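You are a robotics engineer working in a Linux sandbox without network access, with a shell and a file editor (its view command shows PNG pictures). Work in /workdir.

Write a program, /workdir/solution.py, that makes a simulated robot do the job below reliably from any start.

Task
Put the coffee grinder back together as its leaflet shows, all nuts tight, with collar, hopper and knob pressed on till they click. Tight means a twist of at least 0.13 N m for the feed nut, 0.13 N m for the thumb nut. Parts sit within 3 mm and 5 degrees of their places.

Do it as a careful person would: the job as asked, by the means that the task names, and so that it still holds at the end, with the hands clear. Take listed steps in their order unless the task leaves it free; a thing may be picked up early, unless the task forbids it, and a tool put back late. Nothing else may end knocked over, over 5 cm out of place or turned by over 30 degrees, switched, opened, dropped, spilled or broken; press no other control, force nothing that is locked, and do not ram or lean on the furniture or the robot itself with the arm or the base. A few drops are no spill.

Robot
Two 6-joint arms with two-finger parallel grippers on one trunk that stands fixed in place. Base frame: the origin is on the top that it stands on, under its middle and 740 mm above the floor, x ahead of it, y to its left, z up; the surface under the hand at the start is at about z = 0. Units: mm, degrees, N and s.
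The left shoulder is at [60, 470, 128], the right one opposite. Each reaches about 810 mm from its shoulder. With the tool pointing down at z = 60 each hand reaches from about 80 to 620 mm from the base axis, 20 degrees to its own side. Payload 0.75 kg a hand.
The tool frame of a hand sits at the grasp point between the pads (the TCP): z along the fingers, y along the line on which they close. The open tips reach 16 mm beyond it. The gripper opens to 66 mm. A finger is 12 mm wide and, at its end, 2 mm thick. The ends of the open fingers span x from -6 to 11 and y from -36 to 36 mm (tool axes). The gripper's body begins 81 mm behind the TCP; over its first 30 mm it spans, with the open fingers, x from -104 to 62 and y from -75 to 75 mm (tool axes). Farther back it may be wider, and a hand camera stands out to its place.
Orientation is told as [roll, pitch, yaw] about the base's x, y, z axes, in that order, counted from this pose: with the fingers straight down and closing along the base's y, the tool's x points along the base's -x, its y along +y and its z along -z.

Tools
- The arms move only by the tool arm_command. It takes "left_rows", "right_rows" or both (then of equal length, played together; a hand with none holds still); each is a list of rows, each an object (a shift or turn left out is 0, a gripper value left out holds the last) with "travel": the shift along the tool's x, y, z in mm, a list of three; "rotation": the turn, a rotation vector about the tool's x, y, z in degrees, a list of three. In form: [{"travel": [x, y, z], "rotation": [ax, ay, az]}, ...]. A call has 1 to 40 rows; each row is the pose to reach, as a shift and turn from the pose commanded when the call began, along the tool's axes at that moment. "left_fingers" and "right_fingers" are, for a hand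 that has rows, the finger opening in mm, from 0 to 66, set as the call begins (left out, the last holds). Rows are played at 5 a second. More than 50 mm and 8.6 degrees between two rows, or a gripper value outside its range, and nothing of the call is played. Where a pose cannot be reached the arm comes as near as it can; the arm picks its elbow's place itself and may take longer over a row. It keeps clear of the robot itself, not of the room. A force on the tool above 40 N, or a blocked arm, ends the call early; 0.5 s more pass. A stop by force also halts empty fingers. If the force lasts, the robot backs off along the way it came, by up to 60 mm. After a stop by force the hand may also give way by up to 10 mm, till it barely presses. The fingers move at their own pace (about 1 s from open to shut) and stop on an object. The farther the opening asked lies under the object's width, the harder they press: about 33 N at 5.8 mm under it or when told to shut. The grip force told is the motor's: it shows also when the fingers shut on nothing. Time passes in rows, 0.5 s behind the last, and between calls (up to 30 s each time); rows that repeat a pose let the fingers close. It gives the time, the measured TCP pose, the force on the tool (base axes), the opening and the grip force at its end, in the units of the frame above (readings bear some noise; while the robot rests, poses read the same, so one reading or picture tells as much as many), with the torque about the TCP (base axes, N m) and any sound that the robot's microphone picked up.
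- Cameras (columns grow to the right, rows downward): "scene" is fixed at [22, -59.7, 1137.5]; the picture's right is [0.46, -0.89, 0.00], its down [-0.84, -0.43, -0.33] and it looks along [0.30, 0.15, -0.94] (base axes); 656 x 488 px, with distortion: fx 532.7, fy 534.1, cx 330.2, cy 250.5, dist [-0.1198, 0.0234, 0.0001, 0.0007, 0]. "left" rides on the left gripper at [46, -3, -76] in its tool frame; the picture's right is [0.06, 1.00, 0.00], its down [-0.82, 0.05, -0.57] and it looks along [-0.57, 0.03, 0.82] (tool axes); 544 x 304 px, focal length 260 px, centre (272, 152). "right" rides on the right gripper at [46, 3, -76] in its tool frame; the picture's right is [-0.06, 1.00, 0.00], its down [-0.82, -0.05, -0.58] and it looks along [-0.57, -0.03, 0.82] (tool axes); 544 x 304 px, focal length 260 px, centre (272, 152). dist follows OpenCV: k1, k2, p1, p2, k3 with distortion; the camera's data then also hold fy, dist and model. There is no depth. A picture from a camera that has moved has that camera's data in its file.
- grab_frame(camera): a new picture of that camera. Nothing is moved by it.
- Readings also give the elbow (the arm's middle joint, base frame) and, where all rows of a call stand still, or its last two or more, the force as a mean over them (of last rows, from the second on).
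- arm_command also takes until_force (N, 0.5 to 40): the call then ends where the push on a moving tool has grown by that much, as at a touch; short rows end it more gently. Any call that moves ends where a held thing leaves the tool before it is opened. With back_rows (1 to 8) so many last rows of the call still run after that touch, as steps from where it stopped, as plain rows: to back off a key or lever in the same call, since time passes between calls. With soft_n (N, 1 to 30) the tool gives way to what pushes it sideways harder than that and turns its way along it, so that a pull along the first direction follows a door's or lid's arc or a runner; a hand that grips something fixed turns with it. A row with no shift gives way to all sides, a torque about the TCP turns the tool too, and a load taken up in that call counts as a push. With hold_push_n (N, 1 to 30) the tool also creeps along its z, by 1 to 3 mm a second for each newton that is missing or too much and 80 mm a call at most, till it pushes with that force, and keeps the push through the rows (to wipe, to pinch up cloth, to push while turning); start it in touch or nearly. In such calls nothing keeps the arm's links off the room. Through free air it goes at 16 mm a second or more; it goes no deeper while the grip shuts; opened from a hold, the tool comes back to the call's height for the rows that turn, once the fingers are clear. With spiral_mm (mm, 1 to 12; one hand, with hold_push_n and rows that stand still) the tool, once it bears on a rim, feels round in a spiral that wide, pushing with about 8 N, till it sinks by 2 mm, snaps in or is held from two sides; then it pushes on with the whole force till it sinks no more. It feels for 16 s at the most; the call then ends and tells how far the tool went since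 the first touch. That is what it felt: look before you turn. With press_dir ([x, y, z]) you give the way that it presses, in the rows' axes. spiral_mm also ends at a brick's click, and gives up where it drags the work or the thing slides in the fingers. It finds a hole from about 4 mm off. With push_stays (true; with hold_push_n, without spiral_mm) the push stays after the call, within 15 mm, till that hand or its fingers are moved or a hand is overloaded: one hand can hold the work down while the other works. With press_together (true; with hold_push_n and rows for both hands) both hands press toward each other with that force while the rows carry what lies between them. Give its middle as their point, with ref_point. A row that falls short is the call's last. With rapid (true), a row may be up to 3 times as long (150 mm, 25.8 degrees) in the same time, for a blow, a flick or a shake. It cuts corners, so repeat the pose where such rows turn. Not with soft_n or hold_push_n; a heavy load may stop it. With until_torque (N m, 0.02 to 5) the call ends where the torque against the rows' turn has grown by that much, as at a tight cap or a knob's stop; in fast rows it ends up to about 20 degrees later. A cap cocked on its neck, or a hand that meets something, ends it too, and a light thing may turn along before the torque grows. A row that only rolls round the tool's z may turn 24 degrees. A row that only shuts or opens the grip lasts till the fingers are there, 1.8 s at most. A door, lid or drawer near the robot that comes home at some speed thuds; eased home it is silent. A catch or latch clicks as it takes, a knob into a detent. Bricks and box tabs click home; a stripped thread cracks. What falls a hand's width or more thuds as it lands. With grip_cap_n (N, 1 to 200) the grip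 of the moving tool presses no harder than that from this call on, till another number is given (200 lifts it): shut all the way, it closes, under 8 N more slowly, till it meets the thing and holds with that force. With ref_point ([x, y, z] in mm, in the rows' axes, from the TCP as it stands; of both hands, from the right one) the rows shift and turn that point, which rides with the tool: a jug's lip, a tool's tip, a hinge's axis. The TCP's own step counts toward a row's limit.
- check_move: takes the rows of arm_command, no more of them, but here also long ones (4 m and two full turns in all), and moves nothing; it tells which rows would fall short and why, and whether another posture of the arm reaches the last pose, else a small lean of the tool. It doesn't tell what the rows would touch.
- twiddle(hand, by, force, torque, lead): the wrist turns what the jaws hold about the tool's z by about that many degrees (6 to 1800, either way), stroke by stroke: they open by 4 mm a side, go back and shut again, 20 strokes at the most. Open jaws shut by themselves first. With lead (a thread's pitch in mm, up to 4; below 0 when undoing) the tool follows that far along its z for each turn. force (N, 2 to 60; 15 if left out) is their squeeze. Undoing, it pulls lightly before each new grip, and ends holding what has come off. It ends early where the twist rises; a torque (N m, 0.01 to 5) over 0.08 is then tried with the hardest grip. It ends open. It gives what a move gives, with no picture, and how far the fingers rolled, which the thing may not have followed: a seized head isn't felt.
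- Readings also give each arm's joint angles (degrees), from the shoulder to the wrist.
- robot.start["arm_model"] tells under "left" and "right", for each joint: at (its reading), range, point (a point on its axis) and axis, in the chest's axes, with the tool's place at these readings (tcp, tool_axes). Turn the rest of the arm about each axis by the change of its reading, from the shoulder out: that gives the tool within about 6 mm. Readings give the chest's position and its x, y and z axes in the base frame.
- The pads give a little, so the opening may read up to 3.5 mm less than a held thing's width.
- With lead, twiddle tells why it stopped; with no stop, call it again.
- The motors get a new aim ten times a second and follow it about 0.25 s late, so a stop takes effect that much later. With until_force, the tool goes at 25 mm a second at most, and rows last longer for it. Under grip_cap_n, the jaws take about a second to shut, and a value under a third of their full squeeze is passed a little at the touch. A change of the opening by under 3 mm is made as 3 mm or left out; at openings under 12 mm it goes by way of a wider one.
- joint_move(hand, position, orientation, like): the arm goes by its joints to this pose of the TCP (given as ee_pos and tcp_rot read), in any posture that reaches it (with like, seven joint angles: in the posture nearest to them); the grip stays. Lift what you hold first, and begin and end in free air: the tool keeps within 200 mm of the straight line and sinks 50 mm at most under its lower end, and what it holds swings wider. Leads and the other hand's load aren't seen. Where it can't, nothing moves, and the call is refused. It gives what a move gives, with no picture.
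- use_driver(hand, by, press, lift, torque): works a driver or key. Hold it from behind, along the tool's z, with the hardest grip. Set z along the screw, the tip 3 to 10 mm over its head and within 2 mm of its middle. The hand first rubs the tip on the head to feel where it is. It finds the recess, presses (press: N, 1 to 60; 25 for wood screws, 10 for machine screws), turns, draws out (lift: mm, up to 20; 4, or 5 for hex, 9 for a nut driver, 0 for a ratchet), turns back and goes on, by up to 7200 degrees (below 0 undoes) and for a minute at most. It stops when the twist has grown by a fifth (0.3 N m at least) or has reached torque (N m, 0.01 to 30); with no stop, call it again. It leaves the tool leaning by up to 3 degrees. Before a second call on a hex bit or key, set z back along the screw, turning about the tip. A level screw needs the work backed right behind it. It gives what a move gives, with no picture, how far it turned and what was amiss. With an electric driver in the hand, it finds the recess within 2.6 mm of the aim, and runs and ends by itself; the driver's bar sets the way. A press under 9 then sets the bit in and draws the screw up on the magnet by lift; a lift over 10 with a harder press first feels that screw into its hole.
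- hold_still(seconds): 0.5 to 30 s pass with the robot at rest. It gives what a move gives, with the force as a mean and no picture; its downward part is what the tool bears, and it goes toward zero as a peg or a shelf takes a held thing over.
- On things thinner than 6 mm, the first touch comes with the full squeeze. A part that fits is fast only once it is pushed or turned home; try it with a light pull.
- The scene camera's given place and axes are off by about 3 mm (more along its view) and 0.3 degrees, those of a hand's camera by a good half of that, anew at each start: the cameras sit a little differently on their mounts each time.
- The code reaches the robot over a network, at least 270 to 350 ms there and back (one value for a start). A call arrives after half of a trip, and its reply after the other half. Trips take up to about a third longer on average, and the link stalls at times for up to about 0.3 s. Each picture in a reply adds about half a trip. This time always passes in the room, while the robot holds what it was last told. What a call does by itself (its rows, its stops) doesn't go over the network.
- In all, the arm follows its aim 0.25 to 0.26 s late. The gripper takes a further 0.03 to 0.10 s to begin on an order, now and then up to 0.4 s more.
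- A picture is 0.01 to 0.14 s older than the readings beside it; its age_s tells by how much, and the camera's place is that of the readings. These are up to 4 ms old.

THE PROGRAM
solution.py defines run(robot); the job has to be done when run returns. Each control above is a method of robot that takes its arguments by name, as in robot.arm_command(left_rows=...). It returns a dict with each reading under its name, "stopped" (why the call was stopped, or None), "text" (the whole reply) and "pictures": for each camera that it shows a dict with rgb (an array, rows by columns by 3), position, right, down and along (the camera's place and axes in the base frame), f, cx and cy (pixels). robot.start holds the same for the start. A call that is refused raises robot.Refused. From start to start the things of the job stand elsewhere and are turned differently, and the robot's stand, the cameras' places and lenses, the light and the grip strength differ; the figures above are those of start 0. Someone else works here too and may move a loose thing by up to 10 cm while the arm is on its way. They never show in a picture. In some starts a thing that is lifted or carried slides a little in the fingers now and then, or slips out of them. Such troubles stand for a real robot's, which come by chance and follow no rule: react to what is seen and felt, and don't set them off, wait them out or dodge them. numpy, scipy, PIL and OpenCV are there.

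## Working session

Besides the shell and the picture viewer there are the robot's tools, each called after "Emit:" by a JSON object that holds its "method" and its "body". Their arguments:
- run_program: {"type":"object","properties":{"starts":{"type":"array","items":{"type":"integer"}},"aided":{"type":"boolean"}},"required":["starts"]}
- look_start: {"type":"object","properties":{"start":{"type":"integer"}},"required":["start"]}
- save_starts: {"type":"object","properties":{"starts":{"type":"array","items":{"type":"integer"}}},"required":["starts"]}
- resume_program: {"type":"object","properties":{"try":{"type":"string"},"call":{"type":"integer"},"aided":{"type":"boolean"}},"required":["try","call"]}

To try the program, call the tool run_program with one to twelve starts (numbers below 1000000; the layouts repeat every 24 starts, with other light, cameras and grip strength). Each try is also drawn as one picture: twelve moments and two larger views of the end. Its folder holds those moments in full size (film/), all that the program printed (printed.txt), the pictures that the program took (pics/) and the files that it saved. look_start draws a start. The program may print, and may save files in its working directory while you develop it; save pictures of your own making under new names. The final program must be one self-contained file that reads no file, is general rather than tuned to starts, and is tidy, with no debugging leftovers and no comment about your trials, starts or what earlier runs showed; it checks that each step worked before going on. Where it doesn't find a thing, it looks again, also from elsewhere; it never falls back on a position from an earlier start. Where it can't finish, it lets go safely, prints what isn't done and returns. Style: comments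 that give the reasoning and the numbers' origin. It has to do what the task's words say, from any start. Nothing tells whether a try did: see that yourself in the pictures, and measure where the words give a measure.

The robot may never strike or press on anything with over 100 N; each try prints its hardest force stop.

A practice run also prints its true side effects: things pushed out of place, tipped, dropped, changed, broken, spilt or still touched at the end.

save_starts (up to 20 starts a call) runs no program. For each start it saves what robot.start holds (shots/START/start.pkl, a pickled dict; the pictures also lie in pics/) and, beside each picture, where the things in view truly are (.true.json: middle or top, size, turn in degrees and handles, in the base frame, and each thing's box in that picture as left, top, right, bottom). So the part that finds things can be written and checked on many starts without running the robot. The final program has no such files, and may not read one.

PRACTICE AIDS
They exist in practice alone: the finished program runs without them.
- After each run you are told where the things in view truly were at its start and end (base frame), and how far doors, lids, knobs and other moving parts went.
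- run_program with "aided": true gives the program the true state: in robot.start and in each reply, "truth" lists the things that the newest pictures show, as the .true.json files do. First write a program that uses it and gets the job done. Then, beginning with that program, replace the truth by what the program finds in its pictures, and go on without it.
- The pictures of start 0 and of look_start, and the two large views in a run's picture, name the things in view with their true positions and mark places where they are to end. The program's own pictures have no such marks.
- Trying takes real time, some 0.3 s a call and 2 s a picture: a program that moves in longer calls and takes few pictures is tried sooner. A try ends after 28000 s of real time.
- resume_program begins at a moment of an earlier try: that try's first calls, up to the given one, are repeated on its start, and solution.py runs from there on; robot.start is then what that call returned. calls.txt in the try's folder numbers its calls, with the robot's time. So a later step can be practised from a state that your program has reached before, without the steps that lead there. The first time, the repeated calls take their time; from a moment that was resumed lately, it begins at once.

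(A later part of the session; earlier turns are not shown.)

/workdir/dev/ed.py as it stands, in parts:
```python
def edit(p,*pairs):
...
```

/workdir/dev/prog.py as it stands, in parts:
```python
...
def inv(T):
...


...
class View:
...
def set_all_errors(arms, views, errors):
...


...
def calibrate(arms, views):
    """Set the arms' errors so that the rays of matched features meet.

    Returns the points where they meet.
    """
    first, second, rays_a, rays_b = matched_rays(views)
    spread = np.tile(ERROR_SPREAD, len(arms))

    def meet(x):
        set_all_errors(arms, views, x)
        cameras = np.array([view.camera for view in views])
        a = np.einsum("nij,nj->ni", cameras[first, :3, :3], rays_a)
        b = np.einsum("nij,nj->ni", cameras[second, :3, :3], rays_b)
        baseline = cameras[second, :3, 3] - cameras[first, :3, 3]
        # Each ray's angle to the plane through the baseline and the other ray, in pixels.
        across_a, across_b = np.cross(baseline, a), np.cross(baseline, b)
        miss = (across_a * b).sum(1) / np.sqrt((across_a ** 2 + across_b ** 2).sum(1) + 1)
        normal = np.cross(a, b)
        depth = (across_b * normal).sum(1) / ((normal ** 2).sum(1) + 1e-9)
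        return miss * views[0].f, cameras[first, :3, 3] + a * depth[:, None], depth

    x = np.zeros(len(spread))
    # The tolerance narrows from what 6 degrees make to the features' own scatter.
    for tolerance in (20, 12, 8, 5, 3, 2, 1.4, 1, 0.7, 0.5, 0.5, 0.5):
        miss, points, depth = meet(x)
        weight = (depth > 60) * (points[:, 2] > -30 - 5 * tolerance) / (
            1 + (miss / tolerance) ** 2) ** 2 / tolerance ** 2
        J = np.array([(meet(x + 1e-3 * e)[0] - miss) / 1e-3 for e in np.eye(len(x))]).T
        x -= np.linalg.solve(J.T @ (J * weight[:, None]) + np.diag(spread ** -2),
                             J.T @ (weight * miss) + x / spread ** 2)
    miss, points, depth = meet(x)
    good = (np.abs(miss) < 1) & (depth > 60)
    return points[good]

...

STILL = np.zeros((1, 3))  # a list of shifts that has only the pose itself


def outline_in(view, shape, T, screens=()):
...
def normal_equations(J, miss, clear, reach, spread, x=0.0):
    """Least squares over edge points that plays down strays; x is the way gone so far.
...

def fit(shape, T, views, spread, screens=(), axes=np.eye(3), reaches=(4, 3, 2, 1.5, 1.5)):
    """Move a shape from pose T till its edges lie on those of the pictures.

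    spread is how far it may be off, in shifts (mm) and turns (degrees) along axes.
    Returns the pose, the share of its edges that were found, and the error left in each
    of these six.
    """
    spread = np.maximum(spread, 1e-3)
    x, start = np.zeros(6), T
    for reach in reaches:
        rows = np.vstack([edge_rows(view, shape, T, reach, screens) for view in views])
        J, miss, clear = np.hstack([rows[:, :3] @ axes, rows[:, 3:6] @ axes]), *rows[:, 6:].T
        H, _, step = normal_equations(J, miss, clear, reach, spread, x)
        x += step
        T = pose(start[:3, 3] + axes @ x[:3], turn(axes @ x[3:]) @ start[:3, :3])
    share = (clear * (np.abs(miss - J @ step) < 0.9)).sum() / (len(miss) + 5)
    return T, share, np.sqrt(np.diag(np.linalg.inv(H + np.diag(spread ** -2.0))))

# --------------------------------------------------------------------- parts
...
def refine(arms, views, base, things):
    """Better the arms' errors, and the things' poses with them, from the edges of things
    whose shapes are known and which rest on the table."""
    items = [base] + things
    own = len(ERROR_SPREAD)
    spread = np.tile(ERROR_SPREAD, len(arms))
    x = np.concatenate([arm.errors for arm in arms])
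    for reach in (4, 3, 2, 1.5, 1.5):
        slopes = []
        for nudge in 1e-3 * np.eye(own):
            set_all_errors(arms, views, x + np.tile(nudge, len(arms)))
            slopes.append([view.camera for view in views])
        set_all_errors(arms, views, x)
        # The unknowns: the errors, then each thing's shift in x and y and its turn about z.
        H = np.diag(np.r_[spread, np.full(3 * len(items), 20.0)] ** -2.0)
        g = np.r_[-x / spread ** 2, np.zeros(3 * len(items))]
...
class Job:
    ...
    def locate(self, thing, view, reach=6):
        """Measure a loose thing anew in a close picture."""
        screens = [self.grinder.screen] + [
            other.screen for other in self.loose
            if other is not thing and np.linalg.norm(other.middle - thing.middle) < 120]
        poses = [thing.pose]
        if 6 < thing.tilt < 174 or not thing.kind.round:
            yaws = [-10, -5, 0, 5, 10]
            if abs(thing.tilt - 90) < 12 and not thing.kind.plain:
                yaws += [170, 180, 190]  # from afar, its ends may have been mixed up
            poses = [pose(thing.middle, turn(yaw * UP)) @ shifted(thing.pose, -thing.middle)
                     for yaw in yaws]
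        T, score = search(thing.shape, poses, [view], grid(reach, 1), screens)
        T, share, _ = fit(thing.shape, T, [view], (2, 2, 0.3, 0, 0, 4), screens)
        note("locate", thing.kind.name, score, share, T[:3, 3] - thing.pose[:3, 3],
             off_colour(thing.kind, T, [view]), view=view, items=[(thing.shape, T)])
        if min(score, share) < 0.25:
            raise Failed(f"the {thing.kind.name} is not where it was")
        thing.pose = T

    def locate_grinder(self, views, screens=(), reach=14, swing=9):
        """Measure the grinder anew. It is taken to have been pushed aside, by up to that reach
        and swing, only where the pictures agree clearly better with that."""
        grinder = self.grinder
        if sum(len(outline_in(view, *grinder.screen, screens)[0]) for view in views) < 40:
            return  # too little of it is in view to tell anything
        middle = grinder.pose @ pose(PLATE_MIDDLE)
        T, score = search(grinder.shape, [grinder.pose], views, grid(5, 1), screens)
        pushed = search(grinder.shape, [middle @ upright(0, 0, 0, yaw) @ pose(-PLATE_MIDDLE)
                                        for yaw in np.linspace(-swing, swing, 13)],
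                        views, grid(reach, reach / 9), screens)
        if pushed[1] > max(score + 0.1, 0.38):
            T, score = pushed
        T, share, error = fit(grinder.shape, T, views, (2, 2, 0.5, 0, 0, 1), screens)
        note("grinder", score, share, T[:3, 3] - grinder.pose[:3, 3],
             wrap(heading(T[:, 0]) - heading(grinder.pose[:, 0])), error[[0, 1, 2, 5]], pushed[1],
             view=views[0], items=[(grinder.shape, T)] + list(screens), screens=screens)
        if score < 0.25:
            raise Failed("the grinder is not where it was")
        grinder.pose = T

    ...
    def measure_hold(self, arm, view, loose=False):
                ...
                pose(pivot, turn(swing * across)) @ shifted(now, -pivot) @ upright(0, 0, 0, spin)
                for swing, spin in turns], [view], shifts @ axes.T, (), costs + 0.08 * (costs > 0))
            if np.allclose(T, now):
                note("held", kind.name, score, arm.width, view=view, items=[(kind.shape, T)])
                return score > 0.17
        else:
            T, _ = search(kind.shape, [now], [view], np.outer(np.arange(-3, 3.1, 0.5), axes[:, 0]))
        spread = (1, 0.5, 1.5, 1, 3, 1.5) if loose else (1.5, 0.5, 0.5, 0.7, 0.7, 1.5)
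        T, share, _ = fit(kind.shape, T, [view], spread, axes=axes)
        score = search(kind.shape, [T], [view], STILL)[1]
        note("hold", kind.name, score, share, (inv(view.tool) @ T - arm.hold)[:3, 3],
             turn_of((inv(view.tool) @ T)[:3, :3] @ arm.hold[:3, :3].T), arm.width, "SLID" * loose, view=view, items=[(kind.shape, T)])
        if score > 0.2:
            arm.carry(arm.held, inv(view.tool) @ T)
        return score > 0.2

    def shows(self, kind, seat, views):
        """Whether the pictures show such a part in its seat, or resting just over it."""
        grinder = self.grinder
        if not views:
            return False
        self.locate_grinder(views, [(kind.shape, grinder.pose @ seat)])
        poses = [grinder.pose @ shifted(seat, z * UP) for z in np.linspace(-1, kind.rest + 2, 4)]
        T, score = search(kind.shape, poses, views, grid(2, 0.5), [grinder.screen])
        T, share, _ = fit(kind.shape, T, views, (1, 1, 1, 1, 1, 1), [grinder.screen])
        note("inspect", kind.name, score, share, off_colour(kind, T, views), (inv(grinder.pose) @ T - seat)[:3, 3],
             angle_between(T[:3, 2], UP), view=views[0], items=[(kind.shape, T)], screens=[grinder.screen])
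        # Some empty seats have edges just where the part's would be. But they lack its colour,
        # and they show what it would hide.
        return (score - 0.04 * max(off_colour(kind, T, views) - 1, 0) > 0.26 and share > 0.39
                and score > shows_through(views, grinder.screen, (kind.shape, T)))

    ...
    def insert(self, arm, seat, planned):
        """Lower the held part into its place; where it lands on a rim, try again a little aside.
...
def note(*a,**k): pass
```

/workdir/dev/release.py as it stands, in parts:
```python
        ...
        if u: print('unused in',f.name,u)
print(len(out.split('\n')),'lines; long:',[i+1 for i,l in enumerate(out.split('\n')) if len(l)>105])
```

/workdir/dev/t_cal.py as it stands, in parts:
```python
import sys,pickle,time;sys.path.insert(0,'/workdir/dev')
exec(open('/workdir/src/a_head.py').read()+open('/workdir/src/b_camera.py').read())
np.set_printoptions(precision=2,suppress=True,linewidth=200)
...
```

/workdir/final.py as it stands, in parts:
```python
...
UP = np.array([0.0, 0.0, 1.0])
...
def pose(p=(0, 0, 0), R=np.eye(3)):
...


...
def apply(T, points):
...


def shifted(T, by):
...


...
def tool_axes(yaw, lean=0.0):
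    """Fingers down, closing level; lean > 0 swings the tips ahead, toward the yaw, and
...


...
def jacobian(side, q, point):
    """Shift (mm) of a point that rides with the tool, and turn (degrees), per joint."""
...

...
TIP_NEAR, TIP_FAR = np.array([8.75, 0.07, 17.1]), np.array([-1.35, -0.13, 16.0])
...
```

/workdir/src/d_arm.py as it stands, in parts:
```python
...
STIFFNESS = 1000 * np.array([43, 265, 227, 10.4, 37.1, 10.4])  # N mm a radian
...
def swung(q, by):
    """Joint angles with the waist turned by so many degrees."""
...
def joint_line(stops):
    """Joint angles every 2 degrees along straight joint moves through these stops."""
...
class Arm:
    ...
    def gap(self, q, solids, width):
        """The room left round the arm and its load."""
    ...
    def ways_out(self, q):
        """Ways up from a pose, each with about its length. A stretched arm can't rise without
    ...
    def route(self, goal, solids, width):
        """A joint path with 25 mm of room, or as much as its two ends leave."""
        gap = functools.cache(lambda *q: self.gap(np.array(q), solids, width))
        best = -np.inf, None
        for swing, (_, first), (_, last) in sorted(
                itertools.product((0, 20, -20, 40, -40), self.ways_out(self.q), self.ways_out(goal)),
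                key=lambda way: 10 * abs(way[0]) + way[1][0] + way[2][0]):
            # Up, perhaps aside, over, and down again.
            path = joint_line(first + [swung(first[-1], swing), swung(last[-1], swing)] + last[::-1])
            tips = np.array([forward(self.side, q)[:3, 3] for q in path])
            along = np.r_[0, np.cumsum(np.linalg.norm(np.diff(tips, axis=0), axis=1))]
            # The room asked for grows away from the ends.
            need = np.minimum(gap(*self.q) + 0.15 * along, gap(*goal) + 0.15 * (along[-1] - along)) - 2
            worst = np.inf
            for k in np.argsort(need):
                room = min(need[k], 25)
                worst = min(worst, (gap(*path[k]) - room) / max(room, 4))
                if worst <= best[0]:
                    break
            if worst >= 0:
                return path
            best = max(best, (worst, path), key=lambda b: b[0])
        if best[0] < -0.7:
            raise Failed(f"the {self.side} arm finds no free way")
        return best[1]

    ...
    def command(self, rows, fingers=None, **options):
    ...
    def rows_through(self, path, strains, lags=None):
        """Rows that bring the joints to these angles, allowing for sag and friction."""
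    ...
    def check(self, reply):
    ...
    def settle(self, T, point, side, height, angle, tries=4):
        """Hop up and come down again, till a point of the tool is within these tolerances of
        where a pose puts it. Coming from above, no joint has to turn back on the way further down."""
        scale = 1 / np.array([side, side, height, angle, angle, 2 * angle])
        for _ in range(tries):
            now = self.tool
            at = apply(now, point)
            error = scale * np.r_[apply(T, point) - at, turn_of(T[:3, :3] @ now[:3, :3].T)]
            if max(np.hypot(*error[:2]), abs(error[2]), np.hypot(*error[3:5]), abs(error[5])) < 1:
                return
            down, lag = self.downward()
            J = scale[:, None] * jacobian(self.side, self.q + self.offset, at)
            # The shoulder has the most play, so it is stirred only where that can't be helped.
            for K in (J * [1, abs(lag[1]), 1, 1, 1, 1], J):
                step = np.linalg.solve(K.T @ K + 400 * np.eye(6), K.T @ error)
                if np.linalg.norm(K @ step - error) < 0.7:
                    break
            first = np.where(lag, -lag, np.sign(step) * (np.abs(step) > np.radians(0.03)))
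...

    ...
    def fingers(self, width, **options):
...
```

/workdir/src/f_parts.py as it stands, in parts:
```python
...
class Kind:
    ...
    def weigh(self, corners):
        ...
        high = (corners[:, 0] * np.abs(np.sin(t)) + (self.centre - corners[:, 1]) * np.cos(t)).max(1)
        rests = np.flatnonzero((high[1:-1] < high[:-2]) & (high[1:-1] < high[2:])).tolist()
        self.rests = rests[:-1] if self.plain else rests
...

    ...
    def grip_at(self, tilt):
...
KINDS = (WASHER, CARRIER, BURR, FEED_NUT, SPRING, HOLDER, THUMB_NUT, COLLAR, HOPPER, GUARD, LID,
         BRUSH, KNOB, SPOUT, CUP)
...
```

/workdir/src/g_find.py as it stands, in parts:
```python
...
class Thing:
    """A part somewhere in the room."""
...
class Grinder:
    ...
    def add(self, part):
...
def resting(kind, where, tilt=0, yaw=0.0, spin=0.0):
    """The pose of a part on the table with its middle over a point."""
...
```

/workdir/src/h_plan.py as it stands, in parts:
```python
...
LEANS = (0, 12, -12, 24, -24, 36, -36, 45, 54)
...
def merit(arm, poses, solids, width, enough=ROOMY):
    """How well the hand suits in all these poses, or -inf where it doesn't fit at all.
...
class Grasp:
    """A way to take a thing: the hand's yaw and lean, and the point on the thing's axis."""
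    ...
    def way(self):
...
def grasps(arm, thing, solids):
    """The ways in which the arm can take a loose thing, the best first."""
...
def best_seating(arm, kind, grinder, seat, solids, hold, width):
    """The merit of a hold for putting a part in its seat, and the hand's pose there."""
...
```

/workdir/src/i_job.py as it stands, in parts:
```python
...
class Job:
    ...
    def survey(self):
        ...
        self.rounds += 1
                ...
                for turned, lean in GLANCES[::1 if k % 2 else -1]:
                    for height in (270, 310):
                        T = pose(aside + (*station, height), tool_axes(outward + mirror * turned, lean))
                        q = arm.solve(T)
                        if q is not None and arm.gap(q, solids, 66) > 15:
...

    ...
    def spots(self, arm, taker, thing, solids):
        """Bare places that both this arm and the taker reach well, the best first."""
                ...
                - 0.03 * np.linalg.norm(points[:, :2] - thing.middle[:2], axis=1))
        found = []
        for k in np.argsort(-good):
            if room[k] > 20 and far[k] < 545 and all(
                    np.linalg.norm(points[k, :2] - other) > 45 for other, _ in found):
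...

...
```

Emit:
{"method": "resume_program", "body": {"try": "044_start19", "call": 289, "aided": true}}

```text
start 19: the program ran to its end; ended at 1163 s after 213 calls; force stops 0; side effects: none; picture: runs/045_start19/film.png
truly, at the start (base frame, mm): grinder motor base middle [356.0, 80.0, 88.0], turned -90.0 degrees; burr carrier middle [296.0, 489.0, 6.0], turned -180.0 degrees; lower burr middle [109.0, 167.0, 4.0], turned -155.0 degrees; die spring middle [125.0, 348.0, 8.0], turned -72.0 degrees; die spring middle [204.0, 416.0, 8.0], turned 113.0 degrees; die spring middle [435.0, 418.0, 8.0], turned -46.0 degrees; upper burr holder middle [396.0, 315.0, 17.0], turned -49.0 degrees; bean guard middle [355.0, -54.0, 11.0], turned 165.0 degrees; hopper lid middle [480.0, -200.0, 15.0], turned 93.0 degrees; grounds spout middle [172.0, 374.0, 21.0], turned -4.0 degrees; cleaning brush middle [173.0, -5.0, 34.0], turned 165.0 degrees; dosing cup middle [457.0, -54.0, 28.0], turned -12.0 degrees; feed nut middle [290.0, 336.0, 13.0], turned -76.0 degrees; thumb nut middle [183.0, 93.0, 10.0], turned -69.0 degrees; thumb nut middle [348.0, -120.0, 10.0], turned 57.0 degrees; thumb nut middle [370.0, -176.0, 10.0], turned 31.0 degrees
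truly, at the end (base frame, mm): grinder motor base middle [384.0, 228.0, 88.0], turned -82.0 degrees; thrust washer middle [418.0, 233.0, 129.0], turned -28.0 degrees; burr carrier middle [296.0, 489.0, 6.0], turned -180.0 degrees; lower burr middle [109.0, 167.0, 4.0], turned -155.0 degrees; die spring middle [125.0, 348.0, 8.0], turned -72.0 degrees; die spring middle [204.0, 416.0, 8.0], turned 113.0 degrees; upper burr holder middle [418.0, 535.0, 17.0], turned -19.0 degrees; bean guard middle [355.0, -54.0, 11.0], turned 165.0 degrees; hopper lid middle [480.0, -200.0, 15.0], turned 93.0 degrees; grounds spout middle [172.0, 374.0, 21.0], turned -4.0 degrees; cleaning brush middle [173.0, -5.0, 34.0], turned 165.0 degrees; dosing cup middle [457.0, -54.0, 28.0], turned -12.0 degrees; feed nut middle [290.0, 336.0, 13.0], turned -76.0 degrees; thumb nut middle [183.0, 93.0, 10.0], turned -69.0 degrees; thumb nut middle [348.0, -120.0, 10.0], turned 57.0 degrees; thumb nut middle [370.0, -176.0, 10.0], turned 31.0 degrees
Looking again: no hand can bring the thrust washer nearer.
DONE
```

```bash
cd /workdir && python - <<'E'
import sys;sys.path.insert(0,'dev')
from ed import edit
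edit('src/e_shape.py',
'''    Returns the pose, the share of its edges that were found, and the error left in each
    of these six.
''','''    Returns the pose and the share of its edges that were found.
''',
'''        H, _, step = normal_equations(J, miss, clear, reach, spread, x)
''','''        step = normal_equations(J, miss, clear, reach, spread, x)[2]
''',
'''    share = (clear * (np.abs(miss - J @ step) < 0.9)).sum() / (len(miss) + 5)
    return T, share, np.sqrt(np.diag(np.linalg.inv(H + np.diag(spread ** -2.0))))
''','''    return T, (clear * (np.abs(miss - J @ step) < 0.9)).sum() / (len(miss) + 5)
''',
'def fit(shape, T, views, spread, screens=(), axes=np.eye(3), reaches=(4, 3, 2, 1.5, 1.5)):','def fit(shape, T, views, spread, screens=(), axes=np.eye(3)):',
'    for reach in reaches:','    for reach in REACHES:',
'''STILL = np.zeros((1, 3))  # a list of shifts that has only the pose itself
''','''STILL = np.zeros((1, 3))  # a list of shifts that has only the pose itself
REACHES = (4, 3, 2, 1.5, 1.5)  # how many pixels off a fit looks for edges, round after round
''')
edit('src/g_find.py','    for reach in (4, 3, 2, 1.5, 1.5):','    for reach in REACHES:')
edit('src/b_camera.py',
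'''    """Set the arms' errors so that the rays of matched features meet.

    Returns the points where they meet.
    """''','''    """Set the arms' errors so that the rays of matched features meet."""''',
'''    miss, points, depth = meet(x)
    good = (np.abs(miss) < 1) & (depth > 60)
    return points[good]
''','''    set_all_errors(arms, views, x)
''')
edit('src/i_job.py',
'T, share, _ = fit(thing.shape','T, share = fit(thing.shape',
'T, share, error = fit(grinder.shape, T, views, (2, 2, 0.5, 0, 0, 1), screens)','T = fit(grinder.shape, T, views, (2, 2, 0.5, 0, 0, 1), screens)[0]',
'note("grinder", score, share, T','note("grinder", score, T',
' error[[0, 1, 2, 5]],','',
'T, share, _ = fit(kind.shape, T, [view], spread, axes=axes)','T = fit(kind.shape, T, [view], spread, axes=axes)[0]',
'note("hold", kind.name, score, share, ','note("hold", kind.name, score, ',
'T, share, _ = fit(kind.shape, T, views, (1','T, share = fit(kind.shape, T, views, (1')
E
grep -n "calibrate(" -r src dev/*.py | grep -v prog.py | head; python dev/build.py; python dev/release.py; awk 'length>100{print FILENAME":"FNR": "$0}' final.py | wc -l; awk 'length>100{print FNR": "$0}' final.py
```

```text
src/b_camera.py:176:def calibrate(arms, views):
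src/i_job.py:101:        calibrate(self.arms, views)
dev/prep.py:5:    P=calibrate(list(arms.values()),V);TR={}
dev/t_cal.py:19:    t=time.time();P,x,med,n=calibrate(list(arms.values()),S);print(x.reshape(2,-1),len(P),n,med,time.time()-t)
2407 lines; long: [1600, 2211, 2359]
24
561:                 itertools.product((0, 20, -20, 40, -40), self.ways_out(self.q), self.ways_out(goal)),
564:             path = joint_line(first + [swung(first[-1], swing), swung(last[-1], swing)] + last[::-1])
568:             need = np.minimum(gap(*self.q) + 0.15 * along, gap(*goal) + 0.15 * (along[-1] - along)) - 2
641:             self.check(self.command(self.rows_through(stops[part], strains[part]), fingers, **options))
656:         strain = start - q - (force - 6) * jacobian(self.side, q + self.offset, point)[2] / STIFFNESS
711:         where a pose puts it. Coming from above, no joint has to turn back on the way further down."""
740:         rows = [{"rotation": [0, 0, angle]} for angle in np.linspace(0, by, int(abs(by) / step) + 2)[1:]]
1067:         inside = np.array([(r, z) for r in np.arange(0.25, 36, 0.5) for z in np.arange(0.25, 70, 0.5)
1071:         high = (corners[:, 0] * np.abs(np.sin(t)) + (self.centre - corners[:, 1]) * np.cos(t)).max(1)
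1194:         pieces = [(x + dx, y + dy, np.add(outline, [0, z])) for dx, dy, outline in part.shape.pieces]
1272:         depth = cv2.GaussianBlur(cv2.distanceTransform(mask.astype(np.uint8), cv2.DIST_L2, 5), (0, 0), 1)
1440:                 stays = (np.isfinite(high[k]) if tilt in kind.rests or propped and abs(tilt - 90) > 45
1470:         if all(np.linalg.norm((Thing(kind, T).middle - twin)[:2]) > shape.radius + 3 for twin in twins):
1501:                 h, b, _ = normal_equations(rows[:, :6], *rows[:, 6:].T, reach, np.repeat([1.5, 0.3], 3))
1574:         return shifted(T, np.clip(ground + 1.2 - apply(T, [TIP_NEAR, TIP_FAR])[:, 2].min(), 0, 3) * UP)
1600:     for (yaw, height, width), lean in itertools.product(ways, LEANS if thing.stands else LEANS + (-45, 60)):
1638:             grasp = Grasp(Thing(kind, resting(kind, spot, tilt, yaw)), yaw, lean, *kind.grip_at(tilt))
1783:                         T = pose(aside + (*station, height), tool_axes(outward + mirror * turned, lean))
1924:                 if len(views) < count and q is not None and not hidden and arm.gap(q, solids, 66) > 15:
2037:         good = (np.minimum(room, 70) - 0.25 * np.maximum(own - 470, 0) - 0.4 * np.maximum(far - 470, 0)
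2087:         ways = [(arm, grasps(arm, thing, solids), self.spots(arm, taker, thing, solids + keep_clear))
2152:             good = min(merit(arm, [shifted(tool, by - 15 * way) for by in (0, 40 * UP)], fixed, 50, 5),
2211:             plans.append((arm, *best_seating(arm, kind, self.grinder, seat, solids, hold, kind.grip_width)))
2359:         arm.fingers(next((width for width in (66, 54, 42) if arm.gap(arm.q, solids, width) > 6), opening))
```

```bash
cd /workdir && python - <<'E'
import sys;sys.path.insert(0,'dev')
from ed import edit
edit('src/d_arm.py',
('''        for swing, (_, first), (_, last) in sorted(''','''            tips = '''),
'''        ways = itertools.product((0, 20, -20, 40, -40), self.ways_out(self.q), self.ways_out(goal))
        for swing, (_, first), (_, last) in sorted(
                ways, key=lambda way: 10 * abs(way[0]) + way[1][0] + way[2][0]):
            # Up, perhaps aside, over, and down again.
            over = [swung(first[-1], swing), swung(last[-1], swing)]
            path = joint_line(first + over + last[::-1])
''',
'''            need = np.minimum(gap(*self.q) + 0.15 * along, gap(*goal) + 0.15 * (along[-1] - along)) - 2
''','''            need = np.minimum(gap(*self.q) + 0.15 * along,
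                              gap(*goal) + 0.15 * (along[-1] - along)) - 2
''',
'''            self.check(self.command(self.rows_through(stops[part], strains[part]), fingers, **options))
''','''            rows = self.rows_through(stops[part], strains[part])
            self.check(self.command(rows, fingers, **options))
''',
'''        strain = start - q - (force - 6) * jacobian(self.side, q + self.offset, point)[2] / STIFFNESS
''','''        levers = jacobian(self.side, q + self.offset, point)[2]
        strain = start - q - (force - 6) * levers / STIFFNESS
''',
'''        """Hop up and come down again, till a point of the tool is within these tolerances of
        where a pose puts it. Coming from above, no joint has to turn back on the way further down."""
''','''        """Hop up and come down again, till a point of the tool is within these tolerances of
        where a pose puts it. Coming from above, no joint has to turn back further down."""
''',
'''        rows = [{"rotation": [0, 0, angle]} for angle in np.linspace(0, by, int(abs(by) / step) + 2)[1:]]
''','''        rows = [{"rotation": [0, 0, angle]}
                for angle in np.linspace(0, by, int(abs(by) / step) + 2)[1:]]
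''')
edit('src/f_parts.py',
('''        inside = np.array([(r, z)''','''        rests = np.flat'''),
'''        section = corners.astype(np.float32)
        inside = np.array([point for point in np.mgrid[0.25:36:0.5, 0.25:70:0.5].reshape(2, -1).T
                           if cv2.pointPolygonTest(section, tuple(point), False) > 0])
        self.centre = np.average(inside[:, 1], weights=inside[:, 0])
        t, (r, z) = np.radians(np.arange(-1, 182))[:, None], corners.T
        high = (r * np.abs(np.sin(t)) + (self.centre - z) * np.cos(t)).max(1)
''')
edit('src/g_find.py',
'''        pieces = [(x + dx, y + dy, np.add(outline, [0, z])) for dx, dy, outline in part.shape.pieces]
''','''        pieces = [(x + dx, y + dy, np.add(outline, [0, z]))
                  for dx, dy, outline in part.shape.pieces]
''',
'''        depth = cv2.GaussianBlur(cv2.distanceTransform(mask.astype(np.uint8), cv2.DIST_L2, 5), (0, 0), 1)
''','''        depth = cv2.distanceTransform(mask.astype(np.uint8), cv2.DIST_L2, 5)
        depth = cv2.GaussianBlur(depth, (0, 0), 1)
''',
'''                stays = (np.isfinite(high[k]) if tilt in kind.rests or propped and abs(tilt - 90) > 45
                         else high[k] < np.minimum(high[k - 1], high[k + 1]))
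''','''                if tilt in kind.rests or propped and abs(tilt - 90) > 45:
                    stays = np.isfinite(high[k])
                else:
                    stays = high[k] < np.minimum(high[k - 1], high[k + 1])
''',
'''        if all(np.linalg.norm((Thing(kind, T).middle - twin)[:2]) > shape.radius + 3 for twin in twins):
''','''        middle = Thing(kind, T).middle
        if all(np.linalg.norm((middle - twin)[:2]) > shape.radius + 3 for twin in twins):
''',
'''                h, b, _ = normal_equations(rows[:, :6], *rows[:, 6:].T, reach, np.repeat([1.5, 0.3], 3))
''','''                h, b, _ = normal_equations(rows[:, :6], *rows[:, 6:].T, reach,
                                           np.repeat([1.5, 0.3], 3))
''')
edit('src/h_plan.py',
'''        return shifted(T, np.clip(ground + 1.2 - apply(T, [TIP_NEAR, TIP_FAR])[:, 2].min(), 0, 3) * UP)
''','''        tips = apply(T, [TIP_NEAR, TIP_FAR])[:, 2].min()
        return shifted(T, np.clip(ground + 1.2 - tips, 0, 3) * UP)
''',
'''    found = []
    for (yaw, height, width), lean in itertools.product(ways, LEANS if thing.stands else LEANS + (-45, 60)):
''','''    found, leans = [], LEANS if thing.stands else LEANS + (-45, 60)
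    for (yaw, height, width), lean in itertools.product(ways, leans):
''',
'''            grasp = Grasp(Thing(kind, resting(kind, spot, tilt, yaw)), yaw, lean, *kind.grip_at(tilt))
''','''            lying = Thing(kind, resting(kind, spot, tilt, yaw))
            grasp = Grasp(lying, yaw, lean, *kind.grip_at(tilt))
''')
edit('src/i_job.py',
'''                    for height in (270, 310):
                        T = pose(aside + (*station, height), tool_axes(outward + mirror * turned, lean))
''','''                    R = tool_axes(outward + mirror * turned, lean)
                    for height in (270, 310):
                        T = pose(aside + (*station, height), R)
''',
'''                if len(views) < count and q is not None and not hidden and arm.gap(q, solids, 66) > 15:
''','''                if len(views) == count or q is None or hidden:
                    continue
                if arm.gap(q, solids, 66) > 15:
''',
'''        good = (np.minimum(room, 70) - 0.25 * np.maximum(own - 470, 0) - 0.4 * np.maximum(far - 470, 0)
                - 0.5 * np.maximum(260 - far, 0)
''','''        good = (np.minimum(room, 70) - 0.25 * np.maximum(own - 470, 0)
                - 0.4 * np.maximum(far - 470, 0) - 0.5 * np.maximum(260 - far, 0)
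''',
'''        ways = [(arm, grasps(arm, thing, solids), self.spots(arm, taker, thing, solids + keep_clear))
                for arm in self.arms]
''','''        ways = [(arm, grasps(arm, thing, solids),
                 self.spots(arm, taker, thing, solids + keep_clear)) for arm in self.arms]
''',
'''            good = min(merit(arm, [shifted(tool, by - 15 * way) for by in (0, 40 * UP)], fixed, 50, 5),
''','''            coming = [shifted(tool, by - 15 * way) for by in (0, 40 * UP)]
            good = min(merit(arm, coming, fixed, 50, 5),
''',
'''            plans.append((arm, *best_seating(arm, kind, self.grinder, seat, solids, hold, kind.grip_width)))
''','''            plans.append((arm, *best_seating(arm, kind, self.grinder, seat, solids, hold,
                                             kind.grip_width)))
''',
'''        arm.fingers(next((width for width in (66, 54, 42) if arm.gap(arm.q, solids, width) > 6), opening))
''','''        # The wider the fingers, the more the camera sees between them.
        widths = [width for width in (66, 54, 42) if arm.gap(arm.q, solids, width) > 6]
        arm.fingers(max(widths, default=opening))
''')
E
python dev/build.py; sed -i 's/len(l)>105/len(l)>100/' dev/release.py; python dev/release.py; python dev/names.py final.py; cd dev; python -c "
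from dbg import *
for k in KINDS: print(k.name,round(k.centre,2),k.rests,k.tips_back)"; cd ..; cp dev/sol_dev.py solution.py
```

```text
2428 lines; long: []
undefined set() {'CELL'}
unused set()
thrust washer 4.0 [0, 90] [20, 35, 50, 62]
burr carrier 2.73 [0, 90, 180] [20, 35, 50, 62, 72]
lower burr 3.91 [0, 90] [20, 35, 50, 62]
feed nut 11.24 [0, 96, 180] [20, 35]
die spring 7.25 [0, 90] [20]
upper burr holder 14.37 [0, 90, 180] [20, 35, 50, 62, 72]
thumb nut 15.97 [0, 82, 90, 180] []
grind collar 6.25 [0, 90] [20, 35, 50, 62]
hopper 30.97 [0, 57, 90, 180] []
bean guard 3.74 [0, 137, 180] [20, 35, 50, 62, 72]
hopper lid 8.95 [0, 90, 142, 180] [20, 35, 50, 62, 72]
brush 30.23 [0, 90, 180] []
knob 9.35 [0, 90, 127, 180] [20, 35]
spout 24.6 [0, 80, 180] []
dosing cup 17.71 [0, 90, 180] [20, 35]
```

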